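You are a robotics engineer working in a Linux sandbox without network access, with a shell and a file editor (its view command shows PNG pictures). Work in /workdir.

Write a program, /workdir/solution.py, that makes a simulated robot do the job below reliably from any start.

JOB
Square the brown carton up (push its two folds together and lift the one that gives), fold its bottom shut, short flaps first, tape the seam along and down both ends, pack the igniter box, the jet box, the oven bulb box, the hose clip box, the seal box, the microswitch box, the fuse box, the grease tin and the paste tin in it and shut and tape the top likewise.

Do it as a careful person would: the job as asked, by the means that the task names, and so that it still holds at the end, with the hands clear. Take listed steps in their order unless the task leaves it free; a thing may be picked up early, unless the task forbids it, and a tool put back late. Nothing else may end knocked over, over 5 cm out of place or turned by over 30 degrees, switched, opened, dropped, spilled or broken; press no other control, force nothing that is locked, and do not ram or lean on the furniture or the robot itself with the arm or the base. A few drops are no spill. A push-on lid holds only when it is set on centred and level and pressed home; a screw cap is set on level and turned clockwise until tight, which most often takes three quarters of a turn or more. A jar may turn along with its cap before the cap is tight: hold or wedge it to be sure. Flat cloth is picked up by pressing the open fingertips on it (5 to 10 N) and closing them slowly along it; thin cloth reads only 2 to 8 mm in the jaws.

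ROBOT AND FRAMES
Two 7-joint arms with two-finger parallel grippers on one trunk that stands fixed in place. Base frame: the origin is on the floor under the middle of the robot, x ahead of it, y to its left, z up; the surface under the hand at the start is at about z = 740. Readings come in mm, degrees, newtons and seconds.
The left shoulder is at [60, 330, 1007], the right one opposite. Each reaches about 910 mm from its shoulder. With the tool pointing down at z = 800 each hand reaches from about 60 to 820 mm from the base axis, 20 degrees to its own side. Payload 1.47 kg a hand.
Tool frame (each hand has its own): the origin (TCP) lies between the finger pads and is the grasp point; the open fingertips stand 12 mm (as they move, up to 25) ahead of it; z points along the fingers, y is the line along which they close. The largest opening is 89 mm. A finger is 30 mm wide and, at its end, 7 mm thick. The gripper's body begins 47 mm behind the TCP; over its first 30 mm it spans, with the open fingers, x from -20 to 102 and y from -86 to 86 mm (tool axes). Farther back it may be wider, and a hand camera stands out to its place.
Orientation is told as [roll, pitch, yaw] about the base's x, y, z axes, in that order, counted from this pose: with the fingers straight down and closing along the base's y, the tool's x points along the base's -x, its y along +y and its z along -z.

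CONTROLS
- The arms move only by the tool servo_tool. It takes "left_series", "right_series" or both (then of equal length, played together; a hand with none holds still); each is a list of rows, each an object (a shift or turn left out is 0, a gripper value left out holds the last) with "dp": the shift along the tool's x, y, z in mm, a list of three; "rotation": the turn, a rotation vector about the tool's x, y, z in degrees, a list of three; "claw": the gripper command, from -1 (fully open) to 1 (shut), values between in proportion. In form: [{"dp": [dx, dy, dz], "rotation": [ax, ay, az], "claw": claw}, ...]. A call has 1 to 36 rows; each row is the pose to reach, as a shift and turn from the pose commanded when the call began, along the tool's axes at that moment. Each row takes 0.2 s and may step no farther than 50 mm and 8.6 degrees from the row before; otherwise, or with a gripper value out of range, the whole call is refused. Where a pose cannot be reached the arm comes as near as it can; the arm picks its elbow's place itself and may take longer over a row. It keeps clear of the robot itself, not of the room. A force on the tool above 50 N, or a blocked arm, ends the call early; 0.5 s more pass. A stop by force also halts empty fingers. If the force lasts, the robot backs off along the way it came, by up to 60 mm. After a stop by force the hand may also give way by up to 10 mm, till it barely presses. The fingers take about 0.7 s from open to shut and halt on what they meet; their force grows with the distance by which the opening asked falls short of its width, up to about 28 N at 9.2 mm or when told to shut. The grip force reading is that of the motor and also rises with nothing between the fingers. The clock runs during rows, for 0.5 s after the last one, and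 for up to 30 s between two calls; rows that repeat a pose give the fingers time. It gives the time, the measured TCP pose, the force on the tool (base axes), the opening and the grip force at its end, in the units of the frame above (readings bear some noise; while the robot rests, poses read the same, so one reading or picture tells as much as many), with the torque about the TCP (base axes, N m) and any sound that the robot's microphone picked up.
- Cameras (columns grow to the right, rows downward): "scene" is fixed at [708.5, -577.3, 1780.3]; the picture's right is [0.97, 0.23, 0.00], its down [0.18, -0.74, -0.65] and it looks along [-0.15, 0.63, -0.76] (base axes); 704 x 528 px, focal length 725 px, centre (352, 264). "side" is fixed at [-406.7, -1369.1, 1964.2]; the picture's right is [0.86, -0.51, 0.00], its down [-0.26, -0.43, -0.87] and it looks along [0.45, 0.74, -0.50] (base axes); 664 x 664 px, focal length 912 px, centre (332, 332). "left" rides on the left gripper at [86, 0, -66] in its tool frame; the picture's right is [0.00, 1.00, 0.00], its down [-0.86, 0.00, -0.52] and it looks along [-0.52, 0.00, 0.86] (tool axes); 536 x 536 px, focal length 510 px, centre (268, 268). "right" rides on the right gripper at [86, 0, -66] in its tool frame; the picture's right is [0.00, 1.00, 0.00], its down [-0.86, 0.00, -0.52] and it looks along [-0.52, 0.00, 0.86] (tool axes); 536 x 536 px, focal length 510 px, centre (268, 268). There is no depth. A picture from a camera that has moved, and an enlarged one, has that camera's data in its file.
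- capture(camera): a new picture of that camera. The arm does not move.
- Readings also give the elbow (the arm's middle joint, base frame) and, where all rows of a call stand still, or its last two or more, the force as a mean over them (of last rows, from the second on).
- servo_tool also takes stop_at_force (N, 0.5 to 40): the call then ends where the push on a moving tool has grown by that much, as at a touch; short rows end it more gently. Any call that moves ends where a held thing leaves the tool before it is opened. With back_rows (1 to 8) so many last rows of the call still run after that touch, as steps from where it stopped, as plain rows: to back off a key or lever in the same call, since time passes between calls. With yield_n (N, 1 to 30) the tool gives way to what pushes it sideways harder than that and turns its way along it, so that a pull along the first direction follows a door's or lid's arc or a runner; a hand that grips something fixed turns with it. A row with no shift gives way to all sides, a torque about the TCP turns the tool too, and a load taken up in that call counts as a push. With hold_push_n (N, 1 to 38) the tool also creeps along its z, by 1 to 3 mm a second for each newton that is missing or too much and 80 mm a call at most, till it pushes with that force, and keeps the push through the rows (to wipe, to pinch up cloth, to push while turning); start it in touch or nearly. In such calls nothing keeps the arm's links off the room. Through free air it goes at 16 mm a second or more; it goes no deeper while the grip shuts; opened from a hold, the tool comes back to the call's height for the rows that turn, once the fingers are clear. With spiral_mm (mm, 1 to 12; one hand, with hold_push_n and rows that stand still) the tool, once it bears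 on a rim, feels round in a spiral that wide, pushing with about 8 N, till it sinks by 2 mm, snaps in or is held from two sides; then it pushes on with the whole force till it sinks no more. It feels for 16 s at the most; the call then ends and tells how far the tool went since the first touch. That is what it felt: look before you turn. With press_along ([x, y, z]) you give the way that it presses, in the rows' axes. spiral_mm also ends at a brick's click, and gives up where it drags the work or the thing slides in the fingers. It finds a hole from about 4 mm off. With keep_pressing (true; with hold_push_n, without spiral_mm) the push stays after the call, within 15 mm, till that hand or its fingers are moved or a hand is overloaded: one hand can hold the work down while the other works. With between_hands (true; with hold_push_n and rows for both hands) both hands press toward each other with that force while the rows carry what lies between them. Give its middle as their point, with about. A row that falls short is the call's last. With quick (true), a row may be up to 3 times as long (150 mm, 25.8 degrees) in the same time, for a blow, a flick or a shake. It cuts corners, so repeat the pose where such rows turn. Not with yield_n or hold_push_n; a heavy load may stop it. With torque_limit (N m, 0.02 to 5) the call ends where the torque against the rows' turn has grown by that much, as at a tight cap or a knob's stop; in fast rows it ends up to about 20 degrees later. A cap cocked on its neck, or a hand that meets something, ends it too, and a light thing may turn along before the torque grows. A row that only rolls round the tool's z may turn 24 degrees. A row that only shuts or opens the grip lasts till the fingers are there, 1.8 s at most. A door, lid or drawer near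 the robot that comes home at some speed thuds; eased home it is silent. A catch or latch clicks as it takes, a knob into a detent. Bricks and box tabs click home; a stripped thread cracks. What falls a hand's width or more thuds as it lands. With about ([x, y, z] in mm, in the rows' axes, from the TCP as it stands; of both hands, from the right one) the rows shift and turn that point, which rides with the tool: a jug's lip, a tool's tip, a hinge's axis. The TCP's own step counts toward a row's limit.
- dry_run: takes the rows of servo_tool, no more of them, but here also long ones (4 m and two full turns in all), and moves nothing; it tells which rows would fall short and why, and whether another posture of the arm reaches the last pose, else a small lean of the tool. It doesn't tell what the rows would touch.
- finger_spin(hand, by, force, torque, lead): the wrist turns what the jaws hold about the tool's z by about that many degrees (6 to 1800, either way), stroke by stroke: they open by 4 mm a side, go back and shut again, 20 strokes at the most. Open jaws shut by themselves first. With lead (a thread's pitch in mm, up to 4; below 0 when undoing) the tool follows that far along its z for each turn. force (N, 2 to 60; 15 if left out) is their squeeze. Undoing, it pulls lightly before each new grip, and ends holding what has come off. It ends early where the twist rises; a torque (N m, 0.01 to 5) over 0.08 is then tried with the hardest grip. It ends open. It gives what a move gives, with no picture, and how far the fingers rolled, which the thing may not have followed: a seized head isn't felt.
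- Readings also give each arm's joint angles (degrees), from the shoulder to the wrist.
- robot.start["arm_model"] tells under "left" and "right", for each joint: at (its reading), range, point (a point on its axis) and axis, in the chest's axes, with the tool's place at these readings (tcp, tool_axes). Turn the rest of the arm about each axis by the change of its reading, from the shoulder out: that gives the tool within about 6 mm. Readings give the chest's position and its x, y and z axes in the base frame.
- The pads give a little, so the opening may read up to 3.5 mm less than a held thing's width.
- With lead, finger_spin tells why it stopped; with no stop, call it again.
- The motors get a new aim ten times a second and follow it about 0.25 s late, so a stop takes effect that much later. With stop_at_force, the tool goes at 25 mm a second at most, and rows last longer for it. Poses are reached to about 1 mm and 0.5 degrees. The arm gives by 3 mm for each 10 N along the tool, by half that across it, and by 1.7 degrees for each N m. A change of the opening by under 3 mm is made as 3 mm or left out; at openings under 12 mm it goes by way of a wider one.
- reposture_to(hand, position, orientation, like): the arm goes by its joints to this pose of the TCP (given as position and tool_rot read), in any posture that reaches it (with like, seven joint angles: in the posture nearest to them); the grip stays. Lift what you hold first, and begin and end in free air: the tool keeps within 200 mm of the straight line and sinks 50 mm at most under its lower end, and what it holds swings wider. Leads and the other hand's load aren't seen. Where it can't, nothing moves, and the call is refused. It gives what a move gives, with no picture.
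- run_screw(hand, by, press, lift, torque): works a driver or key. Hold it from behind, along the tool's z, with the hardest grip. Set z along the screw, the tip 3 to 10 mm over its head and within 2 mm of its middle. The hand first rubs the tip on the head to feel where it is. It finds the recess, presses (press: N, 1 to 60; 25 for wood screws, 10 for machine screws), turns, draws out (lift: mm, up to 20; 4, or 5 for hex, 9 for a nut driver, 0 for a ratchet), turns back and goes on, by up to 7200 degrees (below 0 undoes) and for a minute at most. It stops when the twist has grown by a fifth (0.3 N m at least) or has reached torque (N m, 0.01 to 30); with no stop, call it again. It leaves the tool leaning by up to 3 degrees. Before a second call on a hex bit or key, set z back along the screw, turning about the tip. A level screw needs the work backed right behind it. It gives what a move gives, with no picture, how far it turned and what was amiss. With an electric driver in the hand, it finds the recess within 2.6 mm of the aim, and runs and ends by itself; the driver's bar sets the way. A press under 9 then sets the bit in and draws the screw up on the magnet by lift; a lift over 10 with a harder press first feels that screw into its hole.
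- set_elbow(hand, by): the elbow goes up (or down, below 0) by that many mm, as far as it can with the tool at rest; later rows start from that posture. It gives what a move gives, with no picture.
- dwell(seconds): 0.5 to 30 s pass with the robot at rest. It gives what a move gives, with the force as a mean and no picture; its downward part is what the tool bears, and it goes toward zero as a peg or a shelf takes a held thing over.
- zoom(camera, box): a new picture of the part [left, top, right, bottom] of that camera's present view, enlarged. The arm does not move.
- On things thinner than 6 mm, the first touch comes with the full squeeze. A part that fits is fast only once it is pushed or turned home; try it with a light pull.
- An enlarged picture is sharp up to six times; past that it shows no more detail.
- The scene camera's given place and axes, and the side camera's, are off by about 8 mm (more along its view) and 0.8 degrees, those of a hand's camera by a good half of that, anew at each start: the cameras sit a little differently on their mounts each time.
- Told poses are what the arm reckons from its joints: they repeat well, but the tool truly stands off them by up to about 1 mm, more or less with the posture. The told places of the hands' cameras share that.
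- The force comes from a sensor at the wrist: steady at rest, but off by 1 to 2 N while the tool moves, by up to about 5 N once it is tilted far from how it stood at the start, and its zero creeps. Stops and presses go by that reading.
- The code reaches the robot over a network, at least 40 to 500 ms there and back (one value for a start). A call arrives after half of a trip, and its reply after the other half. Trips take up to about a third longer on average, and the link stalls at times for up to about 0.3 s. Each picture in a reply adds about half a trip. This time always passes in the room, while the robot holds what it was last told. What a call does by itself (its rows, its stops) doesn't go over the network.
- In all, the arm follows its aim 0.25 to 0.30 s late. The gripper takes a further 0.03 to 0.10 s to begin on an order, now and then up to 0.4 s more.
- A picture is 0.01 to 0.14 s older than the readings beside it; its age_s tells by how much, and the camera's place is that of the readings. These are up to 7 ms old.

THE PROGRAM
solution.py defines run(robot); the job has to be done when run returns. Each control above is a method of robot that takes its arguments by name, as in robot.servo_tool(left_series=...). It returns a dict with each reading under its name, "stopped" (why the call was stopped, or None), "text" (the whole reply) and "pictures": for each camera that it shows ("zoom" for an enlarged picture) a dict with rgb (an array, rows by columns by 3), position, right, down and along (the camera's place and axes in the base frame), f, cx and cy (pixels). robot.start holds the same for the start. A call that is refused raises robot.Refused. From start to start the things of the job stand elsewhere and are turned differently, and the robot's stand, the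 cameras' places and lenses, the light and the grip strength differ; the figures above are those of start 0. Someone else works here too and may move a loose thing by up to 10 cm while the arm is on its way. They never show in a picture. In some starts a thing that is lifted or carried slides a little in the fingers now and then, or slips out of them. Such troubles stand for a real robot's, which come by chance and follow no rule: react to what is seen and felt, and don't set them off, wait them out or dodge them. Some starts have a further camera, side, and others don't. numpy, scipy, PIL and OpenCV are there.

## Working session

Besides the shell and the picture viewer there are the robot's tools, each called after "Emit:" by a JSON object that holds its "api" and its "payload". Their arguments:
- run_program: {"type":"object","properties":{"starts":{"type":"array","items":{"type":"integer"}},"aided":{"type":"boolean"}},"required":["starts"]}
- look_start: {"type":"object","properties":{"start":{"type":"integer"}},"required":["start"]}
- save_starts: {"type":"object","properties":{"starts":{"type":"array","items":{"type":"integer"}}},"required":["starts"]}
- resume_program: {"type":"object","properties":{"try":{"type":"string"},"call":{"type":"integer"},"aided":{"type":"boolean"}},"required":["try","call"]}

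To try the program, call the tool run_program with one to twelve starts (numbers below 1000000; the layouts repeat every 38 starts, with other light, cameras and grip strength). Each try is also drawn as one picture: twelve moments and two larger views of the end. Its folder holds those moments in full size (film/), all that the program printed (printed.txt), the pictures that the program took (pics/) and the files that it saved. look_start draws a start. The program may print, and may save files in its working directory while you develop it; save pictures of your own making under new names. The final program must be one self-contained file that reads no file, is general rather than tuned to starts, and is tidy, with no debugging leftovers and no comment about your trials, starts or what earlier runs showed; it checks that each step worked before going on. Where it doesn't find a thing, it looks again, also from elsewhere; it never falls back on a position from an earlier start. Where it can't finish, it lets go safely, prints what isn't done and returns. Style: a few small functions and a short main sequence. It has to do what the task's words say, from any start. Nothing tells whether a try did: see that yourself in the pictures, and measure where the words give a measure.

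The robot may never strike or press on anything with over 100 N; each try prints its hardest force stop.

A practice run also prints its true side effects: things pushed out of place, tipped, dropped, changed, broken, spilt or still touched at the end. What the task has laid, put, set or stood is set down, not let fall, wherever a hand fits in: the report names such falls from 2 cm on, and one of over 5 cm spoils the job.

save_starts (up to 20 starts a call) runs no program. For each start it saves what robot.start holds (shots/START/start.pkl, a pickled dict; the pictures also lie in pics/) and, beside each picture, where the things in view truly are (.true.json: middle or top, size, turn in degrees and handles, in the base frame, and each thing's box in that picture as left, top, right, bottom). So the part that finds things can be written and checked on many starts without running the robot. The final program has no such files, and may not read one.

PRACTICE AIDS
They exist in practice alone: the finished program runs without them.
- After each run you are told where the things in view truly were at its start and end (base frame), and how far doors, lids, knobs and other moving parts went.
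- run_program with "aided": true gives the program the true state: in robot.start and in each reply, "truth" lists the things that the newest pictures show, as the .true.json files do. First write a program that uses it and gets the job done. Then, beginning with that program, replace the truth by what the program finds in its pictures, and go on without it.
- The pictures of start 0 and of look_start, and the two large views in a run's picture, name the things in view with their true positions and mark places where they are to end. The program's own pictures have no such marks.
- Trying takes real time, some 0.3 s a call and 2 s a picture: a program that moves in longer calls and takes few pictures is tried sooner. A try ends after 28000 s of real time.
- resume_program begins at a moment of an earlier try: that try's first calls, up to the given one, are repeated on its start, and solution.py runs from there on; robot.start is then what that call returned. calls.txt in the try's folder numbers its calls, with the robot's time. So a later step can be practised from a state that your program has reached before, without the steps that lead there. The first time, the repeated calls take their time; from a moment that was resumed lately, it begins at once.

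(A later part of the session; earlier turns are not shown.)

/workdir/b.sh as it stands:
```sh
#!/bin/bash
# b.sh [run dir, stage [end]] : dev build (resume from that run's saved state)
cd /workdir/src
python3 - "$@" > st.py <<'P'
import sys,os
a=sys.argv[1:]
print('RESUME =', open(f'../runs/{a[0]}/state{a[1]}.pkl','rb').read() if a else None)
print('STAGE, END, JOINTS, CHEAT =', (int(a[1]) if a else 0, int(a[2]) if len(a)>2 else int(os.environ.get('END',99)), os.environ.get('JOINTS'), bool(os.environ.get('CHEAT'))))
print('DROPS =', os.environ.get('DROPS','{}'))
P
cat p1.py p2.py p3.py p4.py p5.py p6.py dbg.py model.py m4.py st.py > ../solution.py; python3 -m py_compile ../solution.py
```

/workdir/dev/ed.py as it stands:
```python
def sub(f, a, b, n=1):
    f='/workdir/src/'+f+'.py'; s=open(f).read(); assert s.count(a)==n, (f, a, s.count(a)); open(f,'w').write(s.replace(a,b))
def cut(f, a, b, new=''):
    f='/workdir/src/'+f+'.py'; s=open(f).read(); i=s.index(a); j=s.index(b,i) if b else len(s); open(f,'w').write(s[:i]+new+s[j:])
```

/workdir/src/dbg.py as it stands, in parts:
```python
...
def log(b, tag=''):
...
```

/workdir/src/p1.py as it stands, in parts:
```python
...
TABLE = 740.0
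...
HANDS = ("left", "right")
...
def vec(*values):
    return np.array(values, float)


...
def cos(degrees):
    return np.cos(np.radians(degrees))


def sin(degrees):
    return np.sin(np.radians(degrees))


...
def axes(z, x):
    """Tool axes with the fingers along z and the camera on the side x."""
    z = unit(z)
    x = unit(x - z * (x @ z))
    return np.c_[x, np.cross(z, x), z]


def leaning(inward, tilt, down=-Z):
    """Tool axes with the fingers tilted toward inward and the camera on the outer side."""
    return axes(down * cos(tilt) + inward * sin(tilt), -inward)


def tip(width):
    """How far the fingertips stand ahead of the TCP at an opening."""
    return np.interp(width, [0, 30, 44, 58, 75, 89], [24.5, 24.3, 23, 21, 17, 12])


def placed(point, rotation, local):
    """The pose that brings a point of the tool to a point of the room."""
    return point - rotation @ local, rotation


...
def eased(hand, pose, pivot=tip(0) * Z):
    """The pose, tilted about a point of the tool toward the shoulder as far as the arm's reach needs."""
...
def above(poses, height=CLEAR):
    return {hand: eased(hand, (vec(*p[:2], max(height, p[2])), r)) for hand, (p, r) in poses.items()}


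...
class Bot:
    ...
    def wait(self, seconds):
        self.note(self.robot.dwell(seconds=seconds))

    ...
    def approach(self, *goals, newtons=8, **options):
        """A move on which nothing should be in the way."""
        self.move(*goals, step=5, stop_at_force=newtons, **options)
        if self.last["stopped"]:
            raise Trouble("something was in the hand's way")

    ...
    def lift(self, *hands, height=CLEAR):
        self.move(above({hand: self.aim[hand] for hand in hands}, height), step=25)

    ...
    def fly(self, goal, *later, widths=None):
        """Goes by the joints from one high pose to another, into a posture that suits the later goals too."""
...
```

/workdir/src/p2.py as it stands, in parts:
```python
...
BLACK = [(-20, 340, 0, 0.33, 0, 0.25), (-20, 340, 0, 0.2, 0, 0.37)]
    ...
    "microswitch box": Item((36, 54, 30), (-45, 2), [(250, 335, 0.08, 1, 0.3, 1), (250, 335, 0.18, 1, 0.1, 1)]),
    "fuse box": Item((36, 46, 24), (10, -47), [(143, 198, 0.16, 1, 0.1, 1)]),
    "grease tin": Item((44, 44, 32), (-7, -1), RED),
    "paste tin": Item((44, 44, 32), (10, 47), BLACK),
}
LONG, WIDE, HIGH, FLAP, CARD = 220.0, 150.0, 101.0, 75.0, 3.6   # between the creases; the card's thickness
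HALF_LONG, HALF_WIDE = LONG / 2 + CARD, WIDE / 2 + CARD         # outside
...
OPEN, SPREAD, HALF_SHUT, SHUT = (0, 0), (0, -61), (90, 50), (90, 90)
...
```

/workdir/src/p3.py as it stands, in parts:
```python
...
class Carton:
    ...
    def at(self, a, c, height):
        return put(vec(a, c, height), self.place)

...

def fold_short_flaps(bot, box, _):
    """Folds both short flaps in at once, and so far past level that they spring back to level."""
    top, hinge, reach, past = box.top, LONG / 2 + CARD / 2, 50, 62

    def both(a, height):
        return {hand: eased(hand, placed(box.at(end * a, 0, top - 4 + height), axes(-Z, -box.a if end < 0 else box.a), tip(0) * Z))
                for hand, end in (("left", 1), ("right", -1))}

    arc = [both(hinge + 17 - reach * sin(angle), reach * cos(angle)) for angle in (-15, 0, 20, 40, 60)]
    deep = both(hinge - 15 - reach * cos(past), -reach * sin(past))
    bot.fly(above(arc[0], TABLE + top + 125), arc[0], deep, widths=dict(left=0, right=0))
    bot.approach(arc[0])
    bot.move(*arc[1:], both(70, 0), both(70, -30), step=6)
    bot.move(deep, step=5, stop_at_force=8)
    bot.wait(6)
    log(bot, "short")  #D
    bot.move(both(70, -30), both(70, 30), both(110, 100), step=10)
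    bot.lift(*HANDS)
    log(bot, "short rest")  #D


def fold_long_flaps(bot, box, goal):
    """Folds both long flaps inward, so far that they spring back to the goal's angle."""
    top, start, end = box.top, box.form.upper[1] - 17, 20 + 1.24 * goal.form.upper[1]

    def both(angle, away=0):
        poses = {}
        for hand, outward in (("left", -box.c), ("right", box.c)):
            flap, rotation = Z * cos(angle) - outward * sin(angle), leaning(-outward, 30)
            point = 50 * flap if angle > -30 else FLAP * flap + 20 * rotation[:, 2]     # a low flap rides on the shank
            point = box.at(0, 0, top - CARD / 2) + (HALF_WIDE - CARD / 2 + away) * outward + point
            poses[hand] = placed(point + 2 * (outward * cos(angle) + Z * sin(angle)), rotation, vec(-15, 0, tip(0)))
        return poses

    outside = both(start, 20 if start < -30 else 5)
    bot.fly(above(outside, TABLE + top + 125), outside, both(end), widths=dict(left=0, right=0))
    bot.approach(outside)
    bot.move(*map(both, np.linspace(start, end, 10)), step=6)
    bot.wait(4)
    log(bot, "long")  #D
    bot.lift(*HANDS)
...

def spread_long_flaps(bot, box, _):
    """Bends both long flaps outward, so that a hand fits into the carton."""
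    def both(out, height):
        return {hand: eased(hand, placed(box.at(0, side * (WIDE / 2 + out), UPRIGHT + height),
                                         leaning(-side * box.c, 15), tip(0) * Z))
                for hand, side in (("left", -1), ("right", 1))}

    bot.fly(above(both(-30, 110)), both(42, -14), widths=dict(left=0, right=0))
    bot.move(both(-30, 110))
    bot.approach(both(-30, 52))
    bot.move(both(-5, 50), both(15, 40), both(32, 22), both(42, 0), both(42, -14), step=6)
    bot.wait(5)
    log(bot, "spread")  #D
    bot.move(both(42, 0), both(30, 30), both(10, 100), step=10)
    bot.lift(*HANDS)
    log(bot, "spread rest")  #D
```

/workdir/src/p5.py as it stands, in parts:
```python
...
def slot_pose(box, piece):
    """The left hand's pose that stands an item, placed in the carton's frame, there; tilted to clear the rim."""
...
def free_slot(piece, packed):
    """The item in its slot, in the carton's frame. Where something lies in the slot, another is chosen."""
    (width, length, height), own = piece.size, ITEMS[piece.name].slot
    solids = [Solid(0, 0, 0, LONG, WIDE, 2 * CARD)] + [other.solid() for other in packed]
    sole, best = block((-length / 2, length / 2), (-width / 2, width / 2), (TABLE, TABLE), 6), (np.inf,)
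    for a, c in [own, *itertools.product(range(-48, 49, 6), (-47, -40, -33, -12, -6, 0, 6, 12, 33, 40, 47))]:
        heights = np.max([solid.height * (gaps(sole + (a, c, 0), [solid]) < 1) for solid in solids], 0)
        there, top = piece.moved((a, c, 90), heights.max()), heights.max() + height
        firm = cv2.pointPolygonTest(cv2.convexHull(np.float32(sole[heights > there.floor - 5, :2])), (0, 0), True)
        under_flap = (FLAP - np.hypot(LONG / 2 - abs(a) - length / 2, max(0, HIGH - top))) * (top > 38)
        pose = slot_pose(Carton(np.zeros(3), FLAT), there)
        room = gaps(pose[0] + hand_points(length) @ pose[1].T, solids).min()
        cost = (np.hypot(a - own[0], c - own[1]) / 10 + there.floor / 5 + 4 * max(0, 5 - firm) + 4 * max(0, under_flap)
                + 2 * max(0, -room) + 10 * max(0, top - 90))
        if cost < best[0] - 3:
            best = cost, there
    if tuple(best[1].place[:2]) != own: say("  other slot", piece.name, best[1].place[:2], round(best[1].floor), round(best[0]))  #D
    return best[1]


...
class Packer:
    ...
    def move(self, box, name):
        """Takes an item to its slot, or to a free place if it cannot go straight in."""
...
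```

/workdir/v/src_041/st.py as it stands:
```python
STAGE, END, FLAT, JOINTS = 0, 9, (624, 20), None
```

```bash
cd /workdir && cat src/p4.py; cat src/m4.py; cat dev/sum.py
```

```text
# ---------------------------------------------------------------- taping

GUN_GRIP = axes(X * sin(46) - Z * cos(46), X)   # at this lean the handle rests against the palm and cannot pivot


def find_gun(bot, guess):
    return seek(bot, "right", "tape gun", gun_shape(), RED + ORANGE, guess, 150, 45, 400)


def gun_grip(place):
    return put(HANDLE + GUN_HEIGHT * Z, place), turned(Z, place[2]) @ GUN_GRIP


def take_gun(bot, place):
    """Grips the gun by its handle and lifts it."""
    pose = gun_grip(place)
    bot.fly(above(dict(right=pose), TABLE + 250), dict(right=shifted(pose, 100 * Z)), dict(right=pose), widths=dict(right=46))
    bot.move(dict(right=shifted(pose, 100 * Z)), step=20)
    match = bot.look("right").find(gun_shape(), RED + ORANGE, place, 15, 6)
    judge("tape gun", match)  #D
    if match.score < SURE["tape gun"]:
        raise Trouble("the tape gun is no longer where it was")
    pose = gun_grip(vec(*match.place[:2], place[2]))
    bot.move(dict(right=shifted(pose, 50 * Z)), step=15)
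    bot.approach(dict(right=pose))
    bot.grip("right", 0)
    log(bot, f"gun {bot.opening('right')} {bot.last['right_grasp_force']}")  #D
    if abs(bot.opening("right") - 22) > 3:
        bot.grip("right", 46)
        raise Trouble("the hand did not close on the gun's handle")
    bot.carrying = "right"
    bot.look("right")  #D
    bot.move(dict(right=shifted(pose, 60 * Z)), step=8)
    bot.move(above(dict(right=pose), TABLE + 250), step=20)


def lay_gun(bot, place):
    pose = gun_grip(place)
    bot.fly(above(dict(right=pose), TABLE + 250), dict(right=shifted(pose, 100 * Z)), dict(right=pose))
    bot.move(dict(right=shifted(pose, 100 * Z)), dict(right=shifted(pose, 30 * Z)), step=20)
    bot.move(dict(right=shifted(pose, -1 * Z)), step=4, stop_at_force=6)
    bot.carrying = None
    bot.grip("right", 46)
    bot.move(dict(right=shifted(pose, 100 * Z)), step=15)


def return_gun(bot, home):
    """Lays the gun back, and looks whether it lies there."""
    for _ in range(4):
        try:
            if not bot.carrying:
                bot.lift("right")
                place = find_gun(bot, home)
                if np.hypot(*(place - home)[:2]) < 25 and abs(place[2] - home[2]) < 15:
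                    return
                take_gun(bot, place)
            lay_gun(bot, home)
        except Slipped:
            bot.grip("right", 46)
    raise Trouble("the tape gun could not be laid back")


def holding(box, top, a, height, tilt):
    """The left hand's pose with a finger on each long flap, astride the seam."""
    return dict(left=placed(box.at(a, 0, top + height), leaning(-box.a, tilt) @ turned(Z, 180), vec(0, 0, tip(70))))


def hold_shut(bot, box, top, a, tilt):
    unloaded = bot.force("left")
    bot.move(holding(box, top, a, 0, tilt), step=8)
    bot.press("left", -Z, 18, unloaded, 0.4)
    log(bot, "held")  #D


def let_go_of_flaps(bot, box):
    bot.move(dict(left=shifted(bot.aim["left"], 45 * Z)), step=6, widths=dict(left=76))
    bot.move(dict(left=shifted(bot.aim["left"], 25 * Z - 170 * box.c)))


def tape_seam(bot, box):
    """Rolls tape up the far end, along the seam and down the near end, and cuts it there."""
    def roller(a, height, pitch, c=0):
        forward = -Z * cos(pitch) - box.a * sin(pitch)
        gun = np.c_[forward, np.cross(box.c, forward), box.c]
        return dict(right=(box.at(a, c, top + height) + gun @ (HANDLE - ROLLER), gun @ GUN_GRIP))

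    top, wall = box.top, HALF_LONG + ROLLER_RADIUS
    aside = [dict(left=shifted(holding(box, top, a, 70, tilt)["left"], -170 * box.c)) for a, tilt in ((80, 20), (-40, 0))]
    bot.fly(above(holding(box, top, 80, 75, 20)), holding(box, top, 80, 0, 20), *aside, holding(box, top, -40, 0, 0),
            widths=dict(left=70))
    bot.move(holding(box, top, 80, 75, 20))
    hold_shut(bot, box, top, 80, 20)
    bot.fly(roller(-wall - 15, 40, 0, 150), roller(-wall, -55, 0), roller(-wall, 9, 0), roller(-40, 9, 18),
            roller(95, 5, 50), roller(wall, -59, 52), roller(wall + 40, -60, 34), roller(wall + 40, 40, 34))
    bot.move(roller(-wall - 15, -10, 0), roller(-wall - 15, -55, 0), step=25, turn=5)
    bot.wait(0.5)
    bot.look("right")  #D
    unloaded = bot.force("right")
    log(bot, "free")  #D
    bot.move(roller(-wall + 4, -55, 0), step=4)
    wall -= 4 + bot.press("right", box.a, 5.4, unloaded, 1.5)
    bot.move(roller(-wall, -8, 0), step=5)
    log(bot, "far top")  #D
    bot.move(roller(-wall, 0, 0), roller(-wall + 2, 6, 0), roller(-108, 9, 2), roller(-96, 9, 5), step=3)
    log(bot, "on top")  #D
    face = 9 - bot.press("right", -Z, 8, unloaded, 0.35)
    bot.move(roller(-72, face, 5), step=6)
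    let_go_of_flaps(bot, box)
    log(bot, "left off")  #D
    bot.move(roller(-40, face - 1, 18), roller(30, face - 4, 40), step=6, turn=4)
    log(bot, "middle")  #D
    bot.move(roller(95, face - 6, 50), step=6, turn=4)
    log(bot, "near")  #D
    bot.move({"left": shifted(holding(box, top, -40, 45, 0)["left"], -170 * box.c)}, holding(box, top, -40, 45, 0),
             widths=dict(left=70))
    hold_shut(bot, box, top, -40, 0)
    wall = HALF_LONG + ROLLER_RADIUS
    bot.move(roller(wall + 2, face - 6, 52), step=3)
    log(bot, "over")  #D
    wall -= 8
    bot.move(roller(wall + 8, -7, 52), roller(wall, -9, 52), roller(wall, -12, 52), step=3)
    log(bot, "round")  #D
    wall -= bot.press("right", -box.a, 6.5, unloaded, 1.0)
    def real():  #D
        p, r = bot.pose("right"); g = r @ GUN_GRIP.T; q = p + g @ (ROLLER - HANDLE) - box.at(0, 0, top)  #D
        return f"real {q @ box.a:.1f} {q[2]:.1f} {np.degrees(np.arctan2(-g[:, 0] @ box.a, -g[2, 0])):.1f}"  #D
    bot.move(roller(wall, -59, 52), step=5)
    log(bot, "deep " + real())  #D
    for depth in (-59, -50):
        bot.heard = ""
        for pitch in (46, 42, 38, 34):
            blade = (BLADE - ROLLER) @ vec(sin(pitch), cos(pitch), 0) - ROLLER_RADIUS
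            bot.move(roller(wall + max(0, blade), depth, pitch), turn=2)
            log(bot, f"cut {pitch} " + real())  #D
            if "snap" in bot.heard:
                break
        bot.move(roller(HALF_LONG + 25, depth, pitch), step=6)
        if "snap" in bot.heard:
            break
        bot.move(roller(HALF_LONG + 25, -50, 42), step=6)
    bot.move(roller(HALF_LONG + 55, -60, 34), step=6)
    log(bot, "off")  #D
    bot.look("right")  #D
    let_go_of_flaps(bot, box)
    bot.park("left")
    bot.move(roller(HALF_LONG + 55, 60, 34), roller(60, 60, 15, 170), step=25, turn=5)


def tape_length(bot, box, end):
    """How far the tape reaches down the near wall (end 1) or the far wall (end -1)."""
    focus = LENS + 260 * SIGHT
    pose = placed(box.at(end * HALF_LONG, 0, box.top - 30), axes(-Z, end * box.a), focus)
    hand = "right" if end > 0 else min(HANDS, key=lambda hand: stretch(hand, pose))
    bot.fly(above({hand: pose}), {hand: eased(hand, pose, focus)}, widths={hand: 89})
    bot.move({hand: eased(hand, pose, focus)})
    view, depths = bot.look(hand), np.arange(10, 90)
    bot.park(hand)
    on, off = (np.median([view.sample(view.hsv.transpose(2, 0, 1), 1, view.project(box.at(end * HALF_LONG, c, box.top) - depths[:, None] * Z), 0)
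                          for c in spots], 0) for spots in ((-12, -6, 0, 6, 12), (-50, -40, 40, 50)))
    say("sat", end, (on[::6] * 100).astype(int), (off[::16] * 100).astype(int))  #D
    return depths[np.argmin(np.r_[on - off > 0.08, False][1:])]


def tape(bot, box, _, gun):
    """Fetches the gun, tapes the seam and lays the gun back. gun is its place, which is kept up to date."""
    gun[:] = find_gun(bot, gun)
    try:
        take_gun(bot, gun)
        tape_seam(bot, box)
    except Trouble as trouble:
        log(bot, f"TROUBLE {trouble}")  #D
        bot.back_off()
        bot.park("left")
        if bot.carrying or isinstance(trouble, Slipped):
            return_gun(bot, gun)
        raise
    return_gun(bot, gun)

def resume(bot, steps):
    import pickle
    S = pickle.loads(RESUME); bot.mounts = S['mounts']; bot.gains = S.get('gains', bot.gains); del steps[:STAGE]
    return Room(Carton(S['flat'], FLAT), S['gun'], Solid(*S['foot']) if np.ndim(S['foot']) else Solid(S['foot'] + 290, S['flat'][1] - 200, 0, 300, 405, 280, slant=0.55)), Carton(S['box'][0], Form(*S['box'][1]))
def stage(bot, room, box, k):
    import pickle
    say('== stage', k, 'at', bot.last['time_s'])
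    pickle.dump(dict(mounts=bot.mounts, gains=bot.gains, box=(box.place, tuple(box.form)), flat=room.flat.place, gun=room.gun, foot=tuple(room.board)), open(f'state{k}.pkl', 'wb'))
    return k <= END
import sys,re,glob
for d in sorted(glob.glob(f'/workdir/runs/{sys.argv[1]}*')):
    if len(sys.argv)>2 and d.split('start')[1] not in sys.argv[2:]: continue
    print('=====',d[14:]); st=0; out=[]; last=None
    for l in open(d+'/log.txt'):
        l=l.rstrip(); m=None
        if l.startswith('== stage'): st=int(l.split()[2]); continue
        short=re.sub(r'ERR-\S+ |F \S+ \| \S+ ','',l)
        if re.search('TROUBLE|STOP|SLIPPED|poor|other slot|room -|thud|ELB',l) and 'SOUND' not in l: m=short[:230]
        elif l.startswith('refused'): m='refused '+l.split()[1]
        elif l.startswith('strain') and int(l.split()[2])>45: m=l[:18]
        elif l.startswith('LENGTHS'): m=' '.join(re.findall(r'\d+(?=\))',l)) or l; m='LEN '+m
        elif 'short rest' in l and re.search(r'(left|right)_[tb]=',l): m='rest '+' '.join(re.findall(r'(?:left|right)_[tb]=\S+',l))
        elif ' picked ' in l and float(l.split()[3])<5: m='missed'
        elif '  down ' in l and not -5<=float(l.split()[2])<=3: m=short[:40]
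        elif ' gun ' in l and l[0]=='#' and st==2: m='grip '+l.split()[3]
        elif ' cut ' in l and 'snap' in l and 'cut 42' not in l: m=short[:34]
        elif l.startswith('  in '):
            v=[float(x) for x in re.findall(r'-?\d+\.?\d*',l.split('[',1)[1])]
            if max(abs(v[0]-v[3]),abs(v[1]-v[4]))>7 or len(v)>5 and v[5]>12: m=l[2:]
        elif 'see' in l and ('carton' in l or 'gun' in l):
            k=l.split()[1]; sc=re.search(r' (-?\d\.\d\d) ',l); e=re.search(r'err (\S+) (\S+) (\S+)',l)
            if k!=last:
                first=float(sc[1])
                if e and (max(abs(float(e[1])),abs(float(e[2])))>5.5 or abs(float(e[3]))>2) or first<(0.62 if 'carton' in l else 0.85): m=l.strip()
            elif float(sc[1])>first-0.04: m=f'see {k} close {first} vs {sc[1]}'
            last=k
        elif 'see' in l and 'err' in l:
            sc=float(re.search(r' (-?\d\.\d\d) ',l)[1]); e=[abs(float(x)) for x in l.split()[-3:]]
            if sc>0.9 and max(e)>5: m=l.strip()
        if m: out.append(f'{st}:{m}')
    print(' | '.join(out)); print('last stage',st, open(d+'/printed.txt').read()[-300:].strip())
```

```bash
cd /workdir && cat dev/ed.py; cat dev/pk.sh; grep -h " short F\| long F" runs/051*/log.txt runs/054*/log.txt | cut -c1-170 | head -20; grep -n "" runs/054_start10/calls.txt | tail -42 | cut -c1-110 | head -30
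```

```text
def sub(f, a, b, n=1):
    f='/workdir/src/'+f+'.py'; s=open(f).read(); assert s.count(a)==n, (f, a, s.count(a)); open(f,'w').write(s.replace(a,b))
def cut(f, a, b, new=''):
    f='/workdir/src/'+f+'.py'; s=open(f).read(); i=s.index(a); j=s.index(b,i) if b else len(s); open(f,'w').write(s[:i]+new+s[j:])
grep -E "TROUBLE|STUCK|inside|other slot|poor|high way|  down |  in |short F|rest|STOP|room -" $1/log.txt | sed -E 's/ERR-\S+ \S+ \S+ |F \S+ \| \S+ //g; s/stopped in row.*//; s/(back|front)_t=-6[01] ?//g; s/\([0-9]+, .*\)//; s/ +/ /g' | cut -c1-110 | head -${2:-70} | tr '\n' '|'
#188 short F 2,-0,2 | -1,0,3 left_b=150 right_b=148 (560, 47, 866, 165, 90)
#229 long F 1,6,11 | -4,-4,12 front_b=85 ERR-l[3, 3, 9]/1 ERR-r[1, -1, 7]/0 (560, 45, 866, 165, 90)
#986 short F 2,-0,2 | -8,-3,14 left_t=149 right_t=144 ERR-r[-2, 1, 8]/0 (510, 46, 792, -5, 90)
#1037 long F -1,5,11 | -4,-6,14  ERR-l[2, 1, 7]/1 ERR-r[0, -2, 7]/0 (510, 46, 792, -5, 90)
#212 short F 2,-0,3 | -1,1,3 right_b=152 left_b=150 (560, 150, 866, 165, 90)
#259 long F 1,6,11 | -4,-5,12 back_b=87 ERR-l[3, 4, 8]/1 ERR-r[1, -1, 8]/0 (560, 148, 866, 165, 90)
#1080 short F 2,0,3 | -7,-3,13 left_t=151 right_t=144 ERR-r[-2, 3, 8]/0 (510, 149, 792, -6, 90)
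#1132 long F -3,6,13 | -2,-6,12  ERR-l[2, 2, 8]/0 ERR-r[1, -1, 7]/0 (510, 149, 792, -6, 90)
#201 short F 2,-1,3 | -1,-0,3 right_b=151 left_b=150 (561, 158, 866, 165, 90)
#246 long F -1,6,12 | -3,-6,12 back_b=86 front_b=87 ERR-l[2, 4, 8]/1 ERR-r[1, -1, 9]/0 (562, 159, 866, 164, 90)
#997 short F 2,-0,2 | -7,-4,15 left_t=149 right_t=144 ERR-r[-1, 3, 11]/1 (540, 159, 792, -5, 90)
#1047 long F -4,5,14 | 0,-6,10  ERR-l[0, 1, 7]/0 ERR-r[2, -1, 7]/0 (540, 159, 792, -5, 90)
#1341 short F -1,0,4 | -3,2,2 left_t=104 right_t=132 (499, 205, 792, -6, 90)
645:645 1391.0 s servo_tool
646:646 1392.0 s servo_tool
647:647 1395.3 s reposture_to
648:648 1396.4 s servo_tool
649:649 1398.1 s reposture_to
650:650 1399.9 s servo_tool
651:651 1400.3 s capture
652:652 1404.3 s reposture_to
653:653 1407.2 s reposture_to
654:654 1408.9 s servo_tool
655:655 1414.5 s servo_tool
656:656 1421.1 s servo_tool
657:657 1422.9 s servo_tool
658:658 1424.8 s servo_tool
659:659 1426.7 s servo_tool
660:660 1427.8 s servo_tool
661:661 1431.0 s reposture_to
662:662 1432.0 s servo_tool
663:663 1433.7 s reposture_to
664:664 1435.4 s servo_tool
665:665 1435.8 s capture
666:666 1439.7 s reposture_to
667:667 1442.6 s reposture_to
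668:668 1444.2 s servo_tool
669:669 1449.9 s servo_tool
670:670 1456.5 s servo_tool
671:671 1458.3 s servo_tool
672:672 1460.2 s servo_tool
673:673 1462.1 s servo_tool
674:674 1463.2 s servo_tool
```

```bash
cd /workdir && python3 - <<'E'
import sys; sys.path.insert(0,'dev')
from ed import *
cut('p3','def fold_short_flaps','def spread_long_flaps','''def fold_short_flaps(bot, box, _):
    """Folds both short flaps in at once: so far past level that they spring back to level, or till they meet an item."""
    hinge, reach, past = LONG / 2 + CARD / 2, 50, 62

    def both(a, height):
        return {hand: eased(hand, placed(box.at(end * a, 0, box.top - 4 + height), axes(-Z, end * box.a), tip(0) * Z))
                for hand, end in (("left", 1), ("right", -1))}

    arc = [both(hinge + 17 - reach * sin(angle), reach * cos(angle)) for angle in (-15, 0, 20, 40, 60)]
    deep = both(hinge - 15 - reach * cos(past), -reach * sin(past))
    bot.fly(above(arc[0], TABLE + box.top + 125), arc[0], deep, widths=dict(left=0, right=0))
    bot.approach(arc[0])
    bot.move(*arc[1:], both(70, 4), step=6)
    bot.move(both(70, -30), deep, step=5, stop_at_force=8)
    bot.wait(6)
    log(bot, "short")  #D
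    bot.move(both(70, 30), both(110, 100), step=10)
    bot.lift(*HANDS)
    log(bot, "short rest")  #D


def fold_long_flaps(bot, box, goal):
    """Folds both long flaps inward, so far that they spring back to the goal's angle."""
    start, end = box.form.upper[1] - 17, 20 + 1.24 * goal.form.upper[1]

    def behind(angle, away=0, hands=HANDS):
        poses = {}
        for hand in hands:
            outward = box.c if hand == "right" else -box.c
            flap, rotation = Z * cos(angle) - outward * sin(angle), leaning(-outward, 30)
            point = 50 * flap if angle > -30 else FLAP * flap + 20 * rotation[:, 2]     # a low flap rides on the shank
            point = box.at(0, 0, box.top - CARD / 2) + (HALF_WIDE - CARD / 2 + away) * outward + point
            poses[hand] = placed(point + 2 * (outward * cos(angle) + Z * sin(angle)), rotation, vec(-15, 0, tip(0)))
        return poses

    outside = behind(start, 20 if start < -30 else 5)
    bot.fly(above(outside, TABLE + box.top + 125), outside, behind(end), widths=dict(left=0, right=0))
    if start < -30 and goal.form.upper == HALF_SHUT:
        tuck(bot, box, [dict(left=outside["left"]), *(behind(angle, 0, ["left"]) for angle in np.linspace(start, 48, 8))])
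        bot.fly(above(outside, TABLE + box.top + 125), outside, behind(end), widths=dict(right=0))
    bot.approach(outside)
    bot.move(*map(behind, np.linspace(start, end, 10)), step=6)
    bot.wait(4)
    log(bot, "long")  #D
    bot.lift(*HANDS)
    log(bot, "long rest")  #D


def tuck(bot, box, stroke):
    """Holds both short flaps level, in case they stand too high, while the left hand folds its flap over their edges."""
    high, low = (dict(right=eased("right", placed(box.at(0, 30, box.top + height), axes(-Z, box.c), tip(89) * Z)))
                 for height in (110, -CARD / 2))
    bot.fly(high, low, widths=dict(right=89))
    bot.move(low, step=5, stop_at_force=15)
    log(bot, "holding")  #D
    bot.approach(stroke[0])
    bot.move(*stroke[1:], step=6)
    bot.wait(3)
    log(bot, "tucked")  #D
    bot.lift(*HANDS)
    log(bot, "tuck rest")  #D


''')
sub('p2','(36, 46, 24), (10, -47)','(36, 46, 24), (10, 47)')
sub('p2','(44, 44, 32), (10, 47), BLACK','(44, 44, 32), (10, -47), BLACK')
cut('p5','        under_flap =','        pose = slot_pose(Carton')
sub('p5','''        cost = (np.hypot(a - own[0], c - own[1]) / 10 + there.floor / 5 + 4 * max(0, 5 - firm) + 4 * max(0, under_flap)
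                + 2 * max(0, -room) + 10 * max(0, top - 90))''','''        cost = (np.hypot(a - own[0], c - own[1]) / 10 + there.floor / 5 + 4 * max(0, 5 - firm) + 2 * max(0, -room)
                + 10 * max(0, top - 80))''')
E
grep -n "" runs/054_start10/calls.txt | sed -n '1p;$p'; ls runs/054_start10; grep -n "stage" runs/054_start10/log.txt; awk '$2>1285 && $2<1345' runs/054_start10/calls.txt | tr '\n' ';' | cut -c1-900
```

```text
1:1 2.3 s servo_tool
686:686 1482.6 s servo_tool
calls.txt
film
film.png
log.txt
looks.pkl
pics
printed.txt
rec.pkl
solution.py
state4.pkl
state5.pkl
1:== stage 4 at 534.9
101:== stage 5 at 1308.8
608 1290.5 s servo_tool;609 1294.0 s servo_tool;610 1295.7 s servo_tool;611 1297.2 s servo_tool;612 1298.9 s servo_tool;613 1301.1 s reposture_to;614 1303.3 s servo_tool;615 1303.7 s capture;616 1307.8 s reposture_to;617 1308.8 s servo_tool;618 1309.2 s capture;619 1314.2 s reposture_to;620 1317.7 s reposture_to;621 1319.4 s reposture_to;622 1321.9 s reposture_to;623 1324.3 s servo_tool;624 1327.6 s servo_tool;625 1333.1 s servo_tool;626 1334.5 s servo_tool;627 1341.3 s dwell;
```

```bash
cd /workdir && ./b.sh 054_start10 5 6 && grep "  in " runs/054_start10/log.txt
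```

```text
  in igniter box [-10.  17.   6.] (23, -46) 90
  in jet box [-45. -46.   7.] (-48, 48) 0
  in oven bulb box [  8. -47.   5.] (25, 48) 4
  in hose clip box [-12. -46.  38.] (30, 2) 4
  in seal box [-12.   7.  44.] (-52, -46) 0
  in microswitch box [61. 10.  7.] (-45, 2) 0
  in fuse box [ -4. -46.  71.] (10, -47) 4
  in grease tin [50. 20. 43.] (-7, -1) 87
  in paste tin [-12.  -5.  70.] (10, 47) 1
```

Emit:
{"api": "resume_program", "payload": {"try": "054_start10", "call": 618, "aided": true}}

```text
start 10: the program ran to its end; ended at 1680 s after 162 calls; force stops 1, the hardest at 51 N; side effects: spare bulb was dropped, not set down; spare igniter was dropped, not set down; igniter box was let fall 14 cm into its place; picture: runs/055_start10/film.png
truly, at the start (base frame, mm): brown carton middle [475.0, 241.0, 742.0], turned -56.0 degrees; igniter box middle [373.0, 541.0, 758.0], turned 139.0 degrees; brown carton inside top [438.0, 216.0, 818.0], turned -56.0 degrees; jet box middle [661.0, 504.0, 754.0], turned 71.0 degrees; oven bulb box middle [477.0, 520.0, 757.0], turned -101.0 degrees; hose clip box middle [437.0, 449.0, 756.0], turned 121.0 degrees; seal box middle [740.0, 272.0, 753.0], turned -63.0 degrees; microswitch box middle [643.0, 428.0, 755.0], turned 9.0 degrees; fuse box middle [555.0, 469.0, 752.0], turned 72.0 degrees; grease tin middle [657.0, 334.0, 756.0], turned 117.0 degrees; paste tin middle [782.0, 442.0, 756.0], turned -151.0 degrees; brown carton back bottom flap middle [484.0, 67.0, 751.0], turned to 0.0 degrees (shut 90.0, open 0.0); brown carton left top flap middle [526.0, 317.0, 748.0], turned to 0.0 degrees (shut 90.0, open 0.0); brown carton left wall middle [456.0, 270.0, 748.0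], turned to 2.0 degrees (shut 90.0, open 0.0); brown carton front bottom flap middle [401.0, 191.0, 742.0], turned to 0.0 degrees (shut 90.0, open 0.0); brown carton back wall middle [558.0, 116.0, 751.0], turned to 178.0 degrees (shut 90.0, open 0.0)
truly, at the end (base frame, mm): brown carton middle [594.0, -61.0, 792.0], turned -153.0 degrees; igniter box middle [541.0, 18.0, 764.0], turned 118.0 degrees; brown carton inside top [560.0, 8.0, 748.0], turned -153.0 degrees; jet box middle [537.0, -60.0, 761.0], turned -61.0 degrees; oven bulb box middle [587.0, -33.0, 762.0], turned 118.0 degrees; hose clip box middle [569.0, -45.0, 794.0], turned -61.0 degrees; seal box middle [544.0, 5.0, 798.0], turned -62.0 degrees; microswitch box middle [610.0, 47.0, 762.0], turned -72.0 degrees; fuse box middle [575.0, -44.0, 822.0], turned 117.0 degrees; grease tin middle [577.0, 50.0, 798.0], turned -173.0 degrees; paste tin middle [552.0, -9.0, 824.0], turned -19.0 degrees; brown carton back top flap middle [503.0, 106.0, 854.0], turned to -74.1 degrees (shut 90.0, open 0.0); red tape gun middle [438.0, -359.0, 770.0], turned -5.0 degrees; brown carton front top flap middle [606.0, -84.0, 871.0], turned to -43.0 degrees (shut 90.0, open 0.0); brown carton right top flap middle [483.0, -30.0, 863.0], turned to 51.3 degrees (shut 90.0, open 0.0); brown carton back wall middle [520.0, 73.0, 793.0], turned to 92.5 degrees (shut 90.0, open 0.0)
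truly, parts that move: brown carton back bottom flap turns from 90 (shut) to 0 (open) degrees: 0 at the start, 0 to 90.3 on the way, 90 at the end; brown carton left top flap turns from 90 (shut) to 0 (open) degrees: 0 at the start, -4.3 to 104.5 on the way, 21.4 at the end; brown carton left wall turns from 90 (shut) to 0 (open) degrees: 2 at the start, 2 to 87.7 on the way, 87.5 at the end; brown carton front bottom flap turns from 90 (shut) to 0 (open) degrees: 0 at the start, 0 to 90.3 on the way, 90 at the end; brown carton back wall turns from 90 (shut) to 0 (open) degrees: 178 at the start, 92.3 to 178 on the way, 92.5 at the end; brown carton front top flap turns from 90 (shut) to 0 (open) degrees: 0.4 at the start, -104.5 to 41.1 on the way, -43 at the end; brown carton right top flap turns from 90 (shut) to 0 (open) degrees: 0.3 at the start, 0.3 to 93.3 on the way, 51.3 at the end; brown carton back top flap turns from 90 (shut) to 0 (open) degrees: 0.5 at the start, -127.5 to 0.5 on the way, -74.1 at the end
tape: stopped in row 9 (right hand): the force on the tool passed its limit at 51 N (the readings are from after the stop); the commanded pose is now the measured one
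Stopped, because the carton was not found in the form that it should have. Not done: tape its top
```

```bash
cd /workdir; ls runs | tail -3; cut -c1-220 runs/055_start10/log.txt | head -40
```

```text
053_start10
054_start10
055_start10
== stage 5 at 1309.2
#1338 short F 0,0,5 | 0,0,5 right_t=93 left_t=99 (498, 205, 792, -6, 90)
#1343 short rest F 0,0,0 | -0,2,0 right_t=51 left_t=56 back_t=-60 front_t=-61 (498, 205, 792, -6, 90)
   see 1 carton ((89, -61), (90, 90)) 0.96 err 1.2 0.8 0.2
   see 1 carton ((0, -61), (90, 90)) 0.81 err 1.2 0.9 1.0
#1380 holding F 0,0,-0 | -3,1,5 left_t=88 back_t=-60 right_t=79 (498, 205, 792, -6, 90)
#1396 tucked F 2,2,4 | -3,-0,2 front_t=41 left_t=89 back_wall=93 back_t=-60 right_t=83 (501, 202, 792, -7, 90)
#1399 tuck rest F 0,1,-0 | -0,1,-0 front_t=6 right_t=51 back_t=-60 left_t=87 back_wall=93 (497, 180, 792, -4, 90)
#1425 long F 1,5,3 | -1,2,6 front_t=7 left_t=87 right_t=51 back_wall=93 back_t=-61 (495, 158, 792, -7, 90)
#1428 long rest F 0,0,-0 | -0,2,1 front_t=5 right_t=51 back_t=-61 left_t=87 back_wall=93 left_wall=87 (493, 157, 792, -6, 90)
   see 2 carton ((90, 50), (90, 90)) 0.92 err -1.5 0.3 2.1
   see 2 carton ((89, -61), (90, 90)) 0.91 err 4.0 -0.2 -0.2
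== stage 6 at 1436.7
#1463 shifted F -1,7,-3 | -1,-8,9 back_t=-124 front_t=4 ERR-r[3, -7, 4]/1 (558, 204, 792, -17, 90)
#1467 STOP F 0,1,-0 | 0,2,1 back_t=-74 front_t=4 right_t=51 left_t=87 ERR-l[0, 0, 69]/0 ERR-r[0, 1, 68]/0 (559, 205, 792, -17, 90) stopped in row 3 (right hand): the held thing left the tool; the commanded pose is now th
   see 3 carton ((90, 50), (90, 90)) 0.84 err 3.9 0.3 1.9
   see 3 carton ((90, 50), (90, 90)) 0.84 err 4.5 1.0 0.8
   see 4 tape gun  1.12 err 2.9 2.0 -1.0
   see 5 tape gun  1.03 err 3.4 2.2 -1.9
#1505 gun 21.9 27.8 F 0,0,0 | 1,2,1 back_t=-74 (559, 205, 792, -17, 90)
#1525 held F -3,-0,17 | 0,2,-3 left_t=104 front_t=-4 ERR-l[2, -2, 8]/1 (558, 209, 792, -15, 90)
#1542 free F -1,-1,15 | 0,2,-3 left_t=104 front_t=-4 ERR-l[2, -3, 8]/1 (558, 209, 792, -15, 90)
#1546   press 4.0 F -1,-1,15 | 4,1,-4 left_t=104 front_t=-4 ERR-l[3, -3, 8]/1 (558, 209, 792, -15, 90)
#1547   press 6.0 F -1,-1,15 | 5,1,-3 left_t=104 front_t=-4 ERR-l[3, -3, 8]/1 (558, 209, 792, -15, 90)
#1548   press 7.0 F -1,-1,15 | 5,1,-4 left_t=104 front_t=-4 ERR-l[3, -3, 8]/1 (558, 209, 792, -15, 90)
#1551 far top F -1,-1,15 | 5,1,-4 left_t=104 front_t=-4 ERR-l[3, -3, 8]/1 (558, 209, 792, -15, 90)
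#1556 on top F -1,-1,15 | 2,2,1 left_t=104 front_t=-4 ERR-l[3, -3, 8]/1 (558, 209, 792, -15, 90)
#1557   press 1.2 F -0,-1,14 | 2,2,2 left_t=104 front_t=-4 ERR-l[3, -3, 8]/1 (558, 209, 792, -15, 90)
#1558   press 2.2 F -0,-1,14 | 2,2,3 left_t=104 front_t=-4 ERR-l[3, -3, 8]/1 (558, 209, 792, -15, 90)
#1559   press 2.8 F -0,-1,14 | 1,2,3 left_t=104 front_t=-4 ERR-l[3, -3, 8]/1 (558, 209, 792, -15, 90)
#1560   press 3.5 F -1,-1,14 | 1,2,3 left_t=104 front_t=-4 ERR-l[3, -3, 8]/1 (558, 209, 792, -15, 90)
#1561   press 4.0 F -0,-1,14 | 1,2,3 left_t=104 front_t=-4 ERR-l[3, -3, 8]/1 (558, 209, 792, -15, 90)
#1562   press 4.5 F -0,-1,14 | 1,2,4 left_t=104 front_t=-4 ERR-l[3, -3, 8]/1 (558, 209, 792, -15, 90)
#1569 left off F 1,-0,0 | 0,3,0 left_t=62 front_t=-6 (602, 236, 792, -38, 90)
#1578 middle F 1,-0,0 | 2,2,-2 left_t=62 front_t=-6 back_t=-59 (595, 237, 792, -39, 90)
#1582 near F 1,-0,0 | 2,1,-3 front_t=-6 left_t=67 back_t=-59 (542, 237, 792, -53, 90)
#1586 STOP F -1,1,1 | 0,1,-4 front_t=-27 left_t=-4 (558, 51, 792, -101, 90) stopped in row 1 (left hand): the held thing left the tool; the commanded pose is now the measured one
#1594 held F -2,2,26 | -0,0,-3 front_t=-65 left_t=-3 ERR-l[5, -2, 18]/1 (560, 50, 792, -101, 89)
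#1596 STOP F -2,3,5 | 1,1,-3 front_t=-60 ERR-l[4, -1, 22]/2 ERR-r[-13, 2, 2]/3 (561, 50, 792, -102, 89) the right forearm leant on something, up to 44 N hardest press of base, trunk or arm so far: 43 N stops so far: 1 st
#1596 TROUBLE stopped in row 8 (right hand): the arm was blocked (forearm on the robot's body); the commanded pose is now the measured one F -2,3,5 | 1,1,-3 front_t=-60 (561, 50, 792, -102, 89) the right forearm leant on
```

View /workdir/runs/055_start10/film.png

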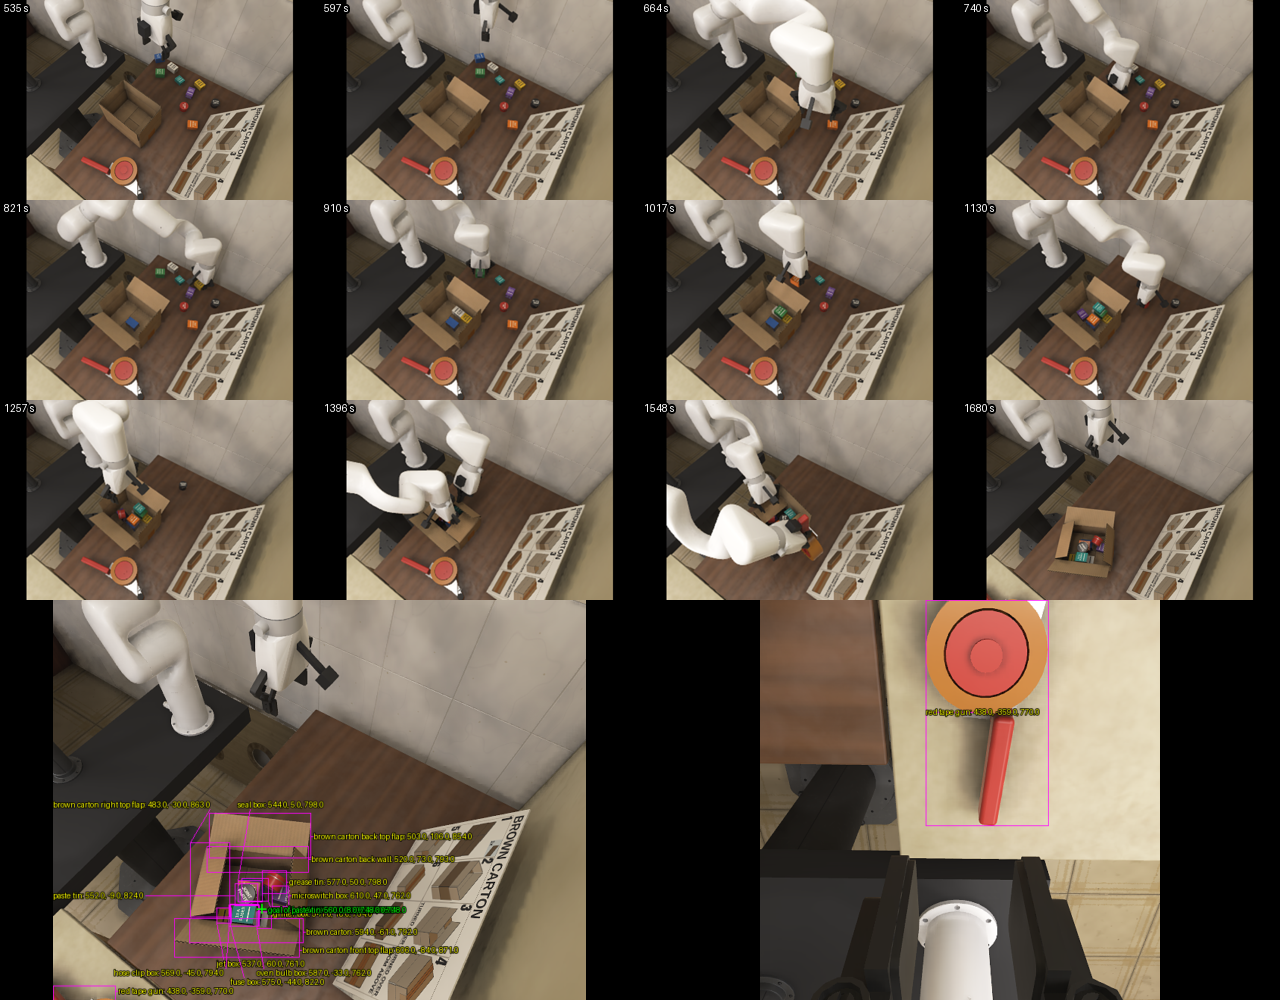

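```bash
cd /workdir && python3 - <<'E'
import sys; sys.path.insert(0,'dev')
from ed import *
cut('p3','def fold_long_flaps','def spread_long_flaps','''def fold_long_flaps(bot, box, goal):
    """Folds both long flaps inward, so far that they spring back to the goal's angle."""
    def both(angle, away=0):
        poses = {}
        for hand, outward in (("left", -box.c), ("right", box.c)):
            flap, rotation = Z * cos(angle) - outward * sin(angle), leaning(-outward, 30)
            point = 50 * flap if angle > -30 else FLAP * flap + 20 * rotation[:, 2]     # a low flap rides on the shank
            point = box.at(0, 0, box.top - CARD / 2) + (HALF_WIDE - CARD / 2 + away) * outward + point
            poses[hand] = placed(point + 2 * (outward * cos(angle) + Z * sin(angle)), rotation, vec(-15, 0, tip(0)))
        return poses

    angles = np.linspace(box.form.upper[1] - 17, 20 + 1.24 * goal.form.upper[1], 10)
    stroke = [both(angles[0], 20 if angles[0] < -30 else 5), *map(both, angles)]
    high = above(stroke[0], TABLE + box.top + 125)
    bot.fly(high, stroke[0], stroke[-1], widths=dict(left=0, right=0))
    if box.form.lower == SHUT and goal.form.upper == HALF_SHUT:
        tuck(bot, box, [dict(left=poses["left"]) for poses in stroke[:9]])
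        bot.move(dict(right=high["right"]), widths=dict(right=0))
        for poses in stroke[:9]:
            poses["left"] = bot.aim["left"]
    bot.approach(stroke[0])
    bot.move(*stroke[1:], step=6)
    bot.wait(4)
    log(bot, "long")  #D
    bot.lift(*HANDS)
    log(bot, "long rest")  #D


def tuck(bot, box, stroke):
    """Holds the short flaps level, which items may have kept high, while the left hand folds its flap over their edges."""
    high, low = (dict(right=eased("right", placed(box.at(0, 30, box.top + height), axes(-Z, box.c), tip(89) * Z)))
                 for height in (125, -CARD))
    bot.move(high, step=25, widths=dict(right=89))
    bot.move(low, step=5, stop_at_force=15)
    log(bot, "holding")  #D
    bot.approach(stroke[0])
    bot.move(*stroke[1:], step=6)
    log(bot, "tucked")  #D
    bot.move(high, step=15)
    log(bot, "tuck rest")  #D


''')
E
./b.sh 054_start10 5 5
```

```text
(no output)
```

Emit:
{"api": "resume_program", "payload": {"try": "054_start10", "call": 618, "aided": true}}

```text
start 10: the program ran to its end; ended at 1433 s after 42 calls; force stops 0; side effects: spare bulb was dropped, not set down; spare igniter was dropped, not set down; spare switch was dropped, not set down; spare grease was dropped, not set down; igniter box was let fall 16 cm into its place; oven bulb box was let fall 16 cm into its place; picture: runs/056_start10/film.png
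truly, at the start (base frame, mm): brown carton middle [475.0, 241.0, 742.0], turned -56.0 degrees; igniter box middle [373.0, 541.0, 758.0], turned 139.0 degrees; brown carton inside top [438.0, 216.0, 818.0], turned -56.0 degrees; jet box middle [661.0, 504.0, 754.0], turned 71.0 degrees; oven bulb box middle [477.0, 520.0, 757.0], turned -101.0 degrees; hose clip box middle [437.0, 449.0, 756.0], turned 121.0 degrees; seal box middle [740.0, 272.0, 753.0], turned -63.0 degrees; microswitch box middle [643.0, 428.0, 755.0], turned 9.0 degrees; fuse box middle [555.0, 469.0, 752.0], turned 72.0 degrees; grease tin middle [657.0, 334.0, 756.0], turned 117.0 degrees; paste tin middle [782.0, 442.0, 756.0], turned -151.0 degrees; brown carton back bottom flap middle [484.0, 67.0, 751.0], turned to 0.0 degrees (shut 90.0, open 0.0); brown carton left top flap middle [526.0, 317.0, 748.0], turned to 0.0 degrees (shut 90.0, open 0.0); brown carton left wall middle [456.0, 270.0, 748.0], turned to 2.0 degrees (shut 90.0, open 0.0); brown carton front bottom flap middle [401.0, 191.0, 742.0], turned to 0.0 degrees (shut 90.0, open 0.0); brown carton back wall middle [558.0, 116.0, 751.0], turned to 178.0 degrees (shut 90.0, open 0.0)
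truly, at the end (base frame, mm): brown carton middle [501.0, 207.0, 792.0], turned -4.0 degrees; igniter box middle [502.0, 114.0, 764.0], turned 88.0 degrees; jet box middle [545.0, 176.0, 761.0], turned 86.0 degrees; oven bulb box middle [491.0, 178.0, 762.0], turned -93.0 degrees; hose clip box middle [512.0, 176.0, 794.0], turned 87.0 degrees; seal box middle [505.0, 124.0, 796.0], turned 86.0 degrees; microswitch box middle [433.0, 124.0, 762.0], turned 73.0 degrees; fuse box middle [505.0, 177.0, 822.0], turned -96.0 degrees; grease tin middle [445.0, 111.0, 799.0], turned -35.0 degrees; paste tin middle [507.0, 136.0, 826.0], turned 125.0 degrees; brown carton front top flap middle [499.0, 181.0, 871.0], turned to 43.6 degrees (shut 90.0, open 0.0); brown carton left top flap middle [423.0, 136.0, 841.0], turned to 87.1 degrees (shut 90.0, open 0.0); brown carton back top flap middle [493.0, 79.0, 871.0], turned to 42.4 degrees (shut 90.0, open 0.0); brown carton right top flap middle [570.0, 124.0, 841.0], turned to 87.0 degrees (shut 90.0, open 0.0); brown carton left wall middle [385.0, 139.0, 792.0], turned to 89.2 degrees (shut 90.0, open 0.0); brown carton front bottom flap middle [498.0, 169.0, 742.0], turned to 90.0 degrees (shut 90.0, open 0.0)
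truly, parts that move: brown carton back bottom flap turns from 90 (shut) to 0 (open) degrees: 0 at the start, 0 to 90.1 on the way, 90.1 at the end; brown carton left top flap turns from 90 (shut) to 0 (open) degrees: 0 at the start, 0 to 98.9 on the way, 87.1 at the end; brown carton left wall turns from 90 (shut) to 0 (open) degrees: 2 at the start, 2 to 89.2 on the way, 89.2 at the end; brown carton front bottom flap turns from 90 (shut) to 0 (open) degrees: 0 at the start, 0 to 90.1 on the way, 90 at the end; brown carton back wall turns from 90 (shut) to 0 (open) degrees: 178 at the start, 90.8 to 178 on the way, 90.8 at the end; brown carton front top flap turns from 90 (shut) to 0 (open) degrees: -60.9 at the start, -60.9 to 89.3 on the way, 43.6 at the end; brown carton right top flap turns from 90 (shut) to 0 (open) degrees: 0.3 at the start, 0.3 to 94.1 on the way, 87 at the end; brown carton back top flap turns from 90 (shut) to 0 (open) degrees: -60.3 at the start, -60.3 to 88.7 on the way, 42.4 at the end
```

```bash
cd /workdir && cut -c1-200 runs/056_start10/log.txt | head -20
```

```text
== stage 5 at 1309.2
#1339 short F 1,0,5 | -1,0,5 right_t=94 left_t=99 (498, 205, 792, -6, 90)
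#1345 short rest F 0,0,0 | 0,2,0 right_t=52 left_t=56 back_t=-60 front_t=-61 (498, 205, 792, -6, 90)
   see 1 carton ((89, -61), (90, 90)) 0.97 err 1.5 0.9 0.6
   see 1 carton ((0, -61), (90, 90)) 0.81 err 1.7 0.8 0.4
#1378 holding F -0,1,-0 | -3,1,5 left_t=88 right_t=79 back_t=-60 (498, 205, 792, -6, 90)
#1390 tucked F 2,3,5 | -3,0,2 front_t=38 right_t=83 back_t=-60 (500, 202, 792, -6, 90)
#1393 tuck rest F 2,2,4 | 0,1,0 front_t=40 left_t=88 right_t=83 back_t=-60 (500, 202, 792, -6, 90)
#1413 long F -4,7,15 | -2,-4,10 back_t=89 ERR-l[1, 3, 7]/1 ERR-r[2, 0, 8]/1 (501, 207, 792, -4, 90)
#1416 long rest F 0,0,-1 | -0,2,0 back_t=42 front_t=44 left_t=87 right_t=87 (501, 207, 792, -4, 90)
   see 2 carton ((90, 50), (90, 90)) 1.09 err -2.1 -0.2 -0.2
   see 2 carton ((89, -61), (90, 90)) 0.88 err -1.9 2.2 0.0
== stage 6 at 1424.4
```

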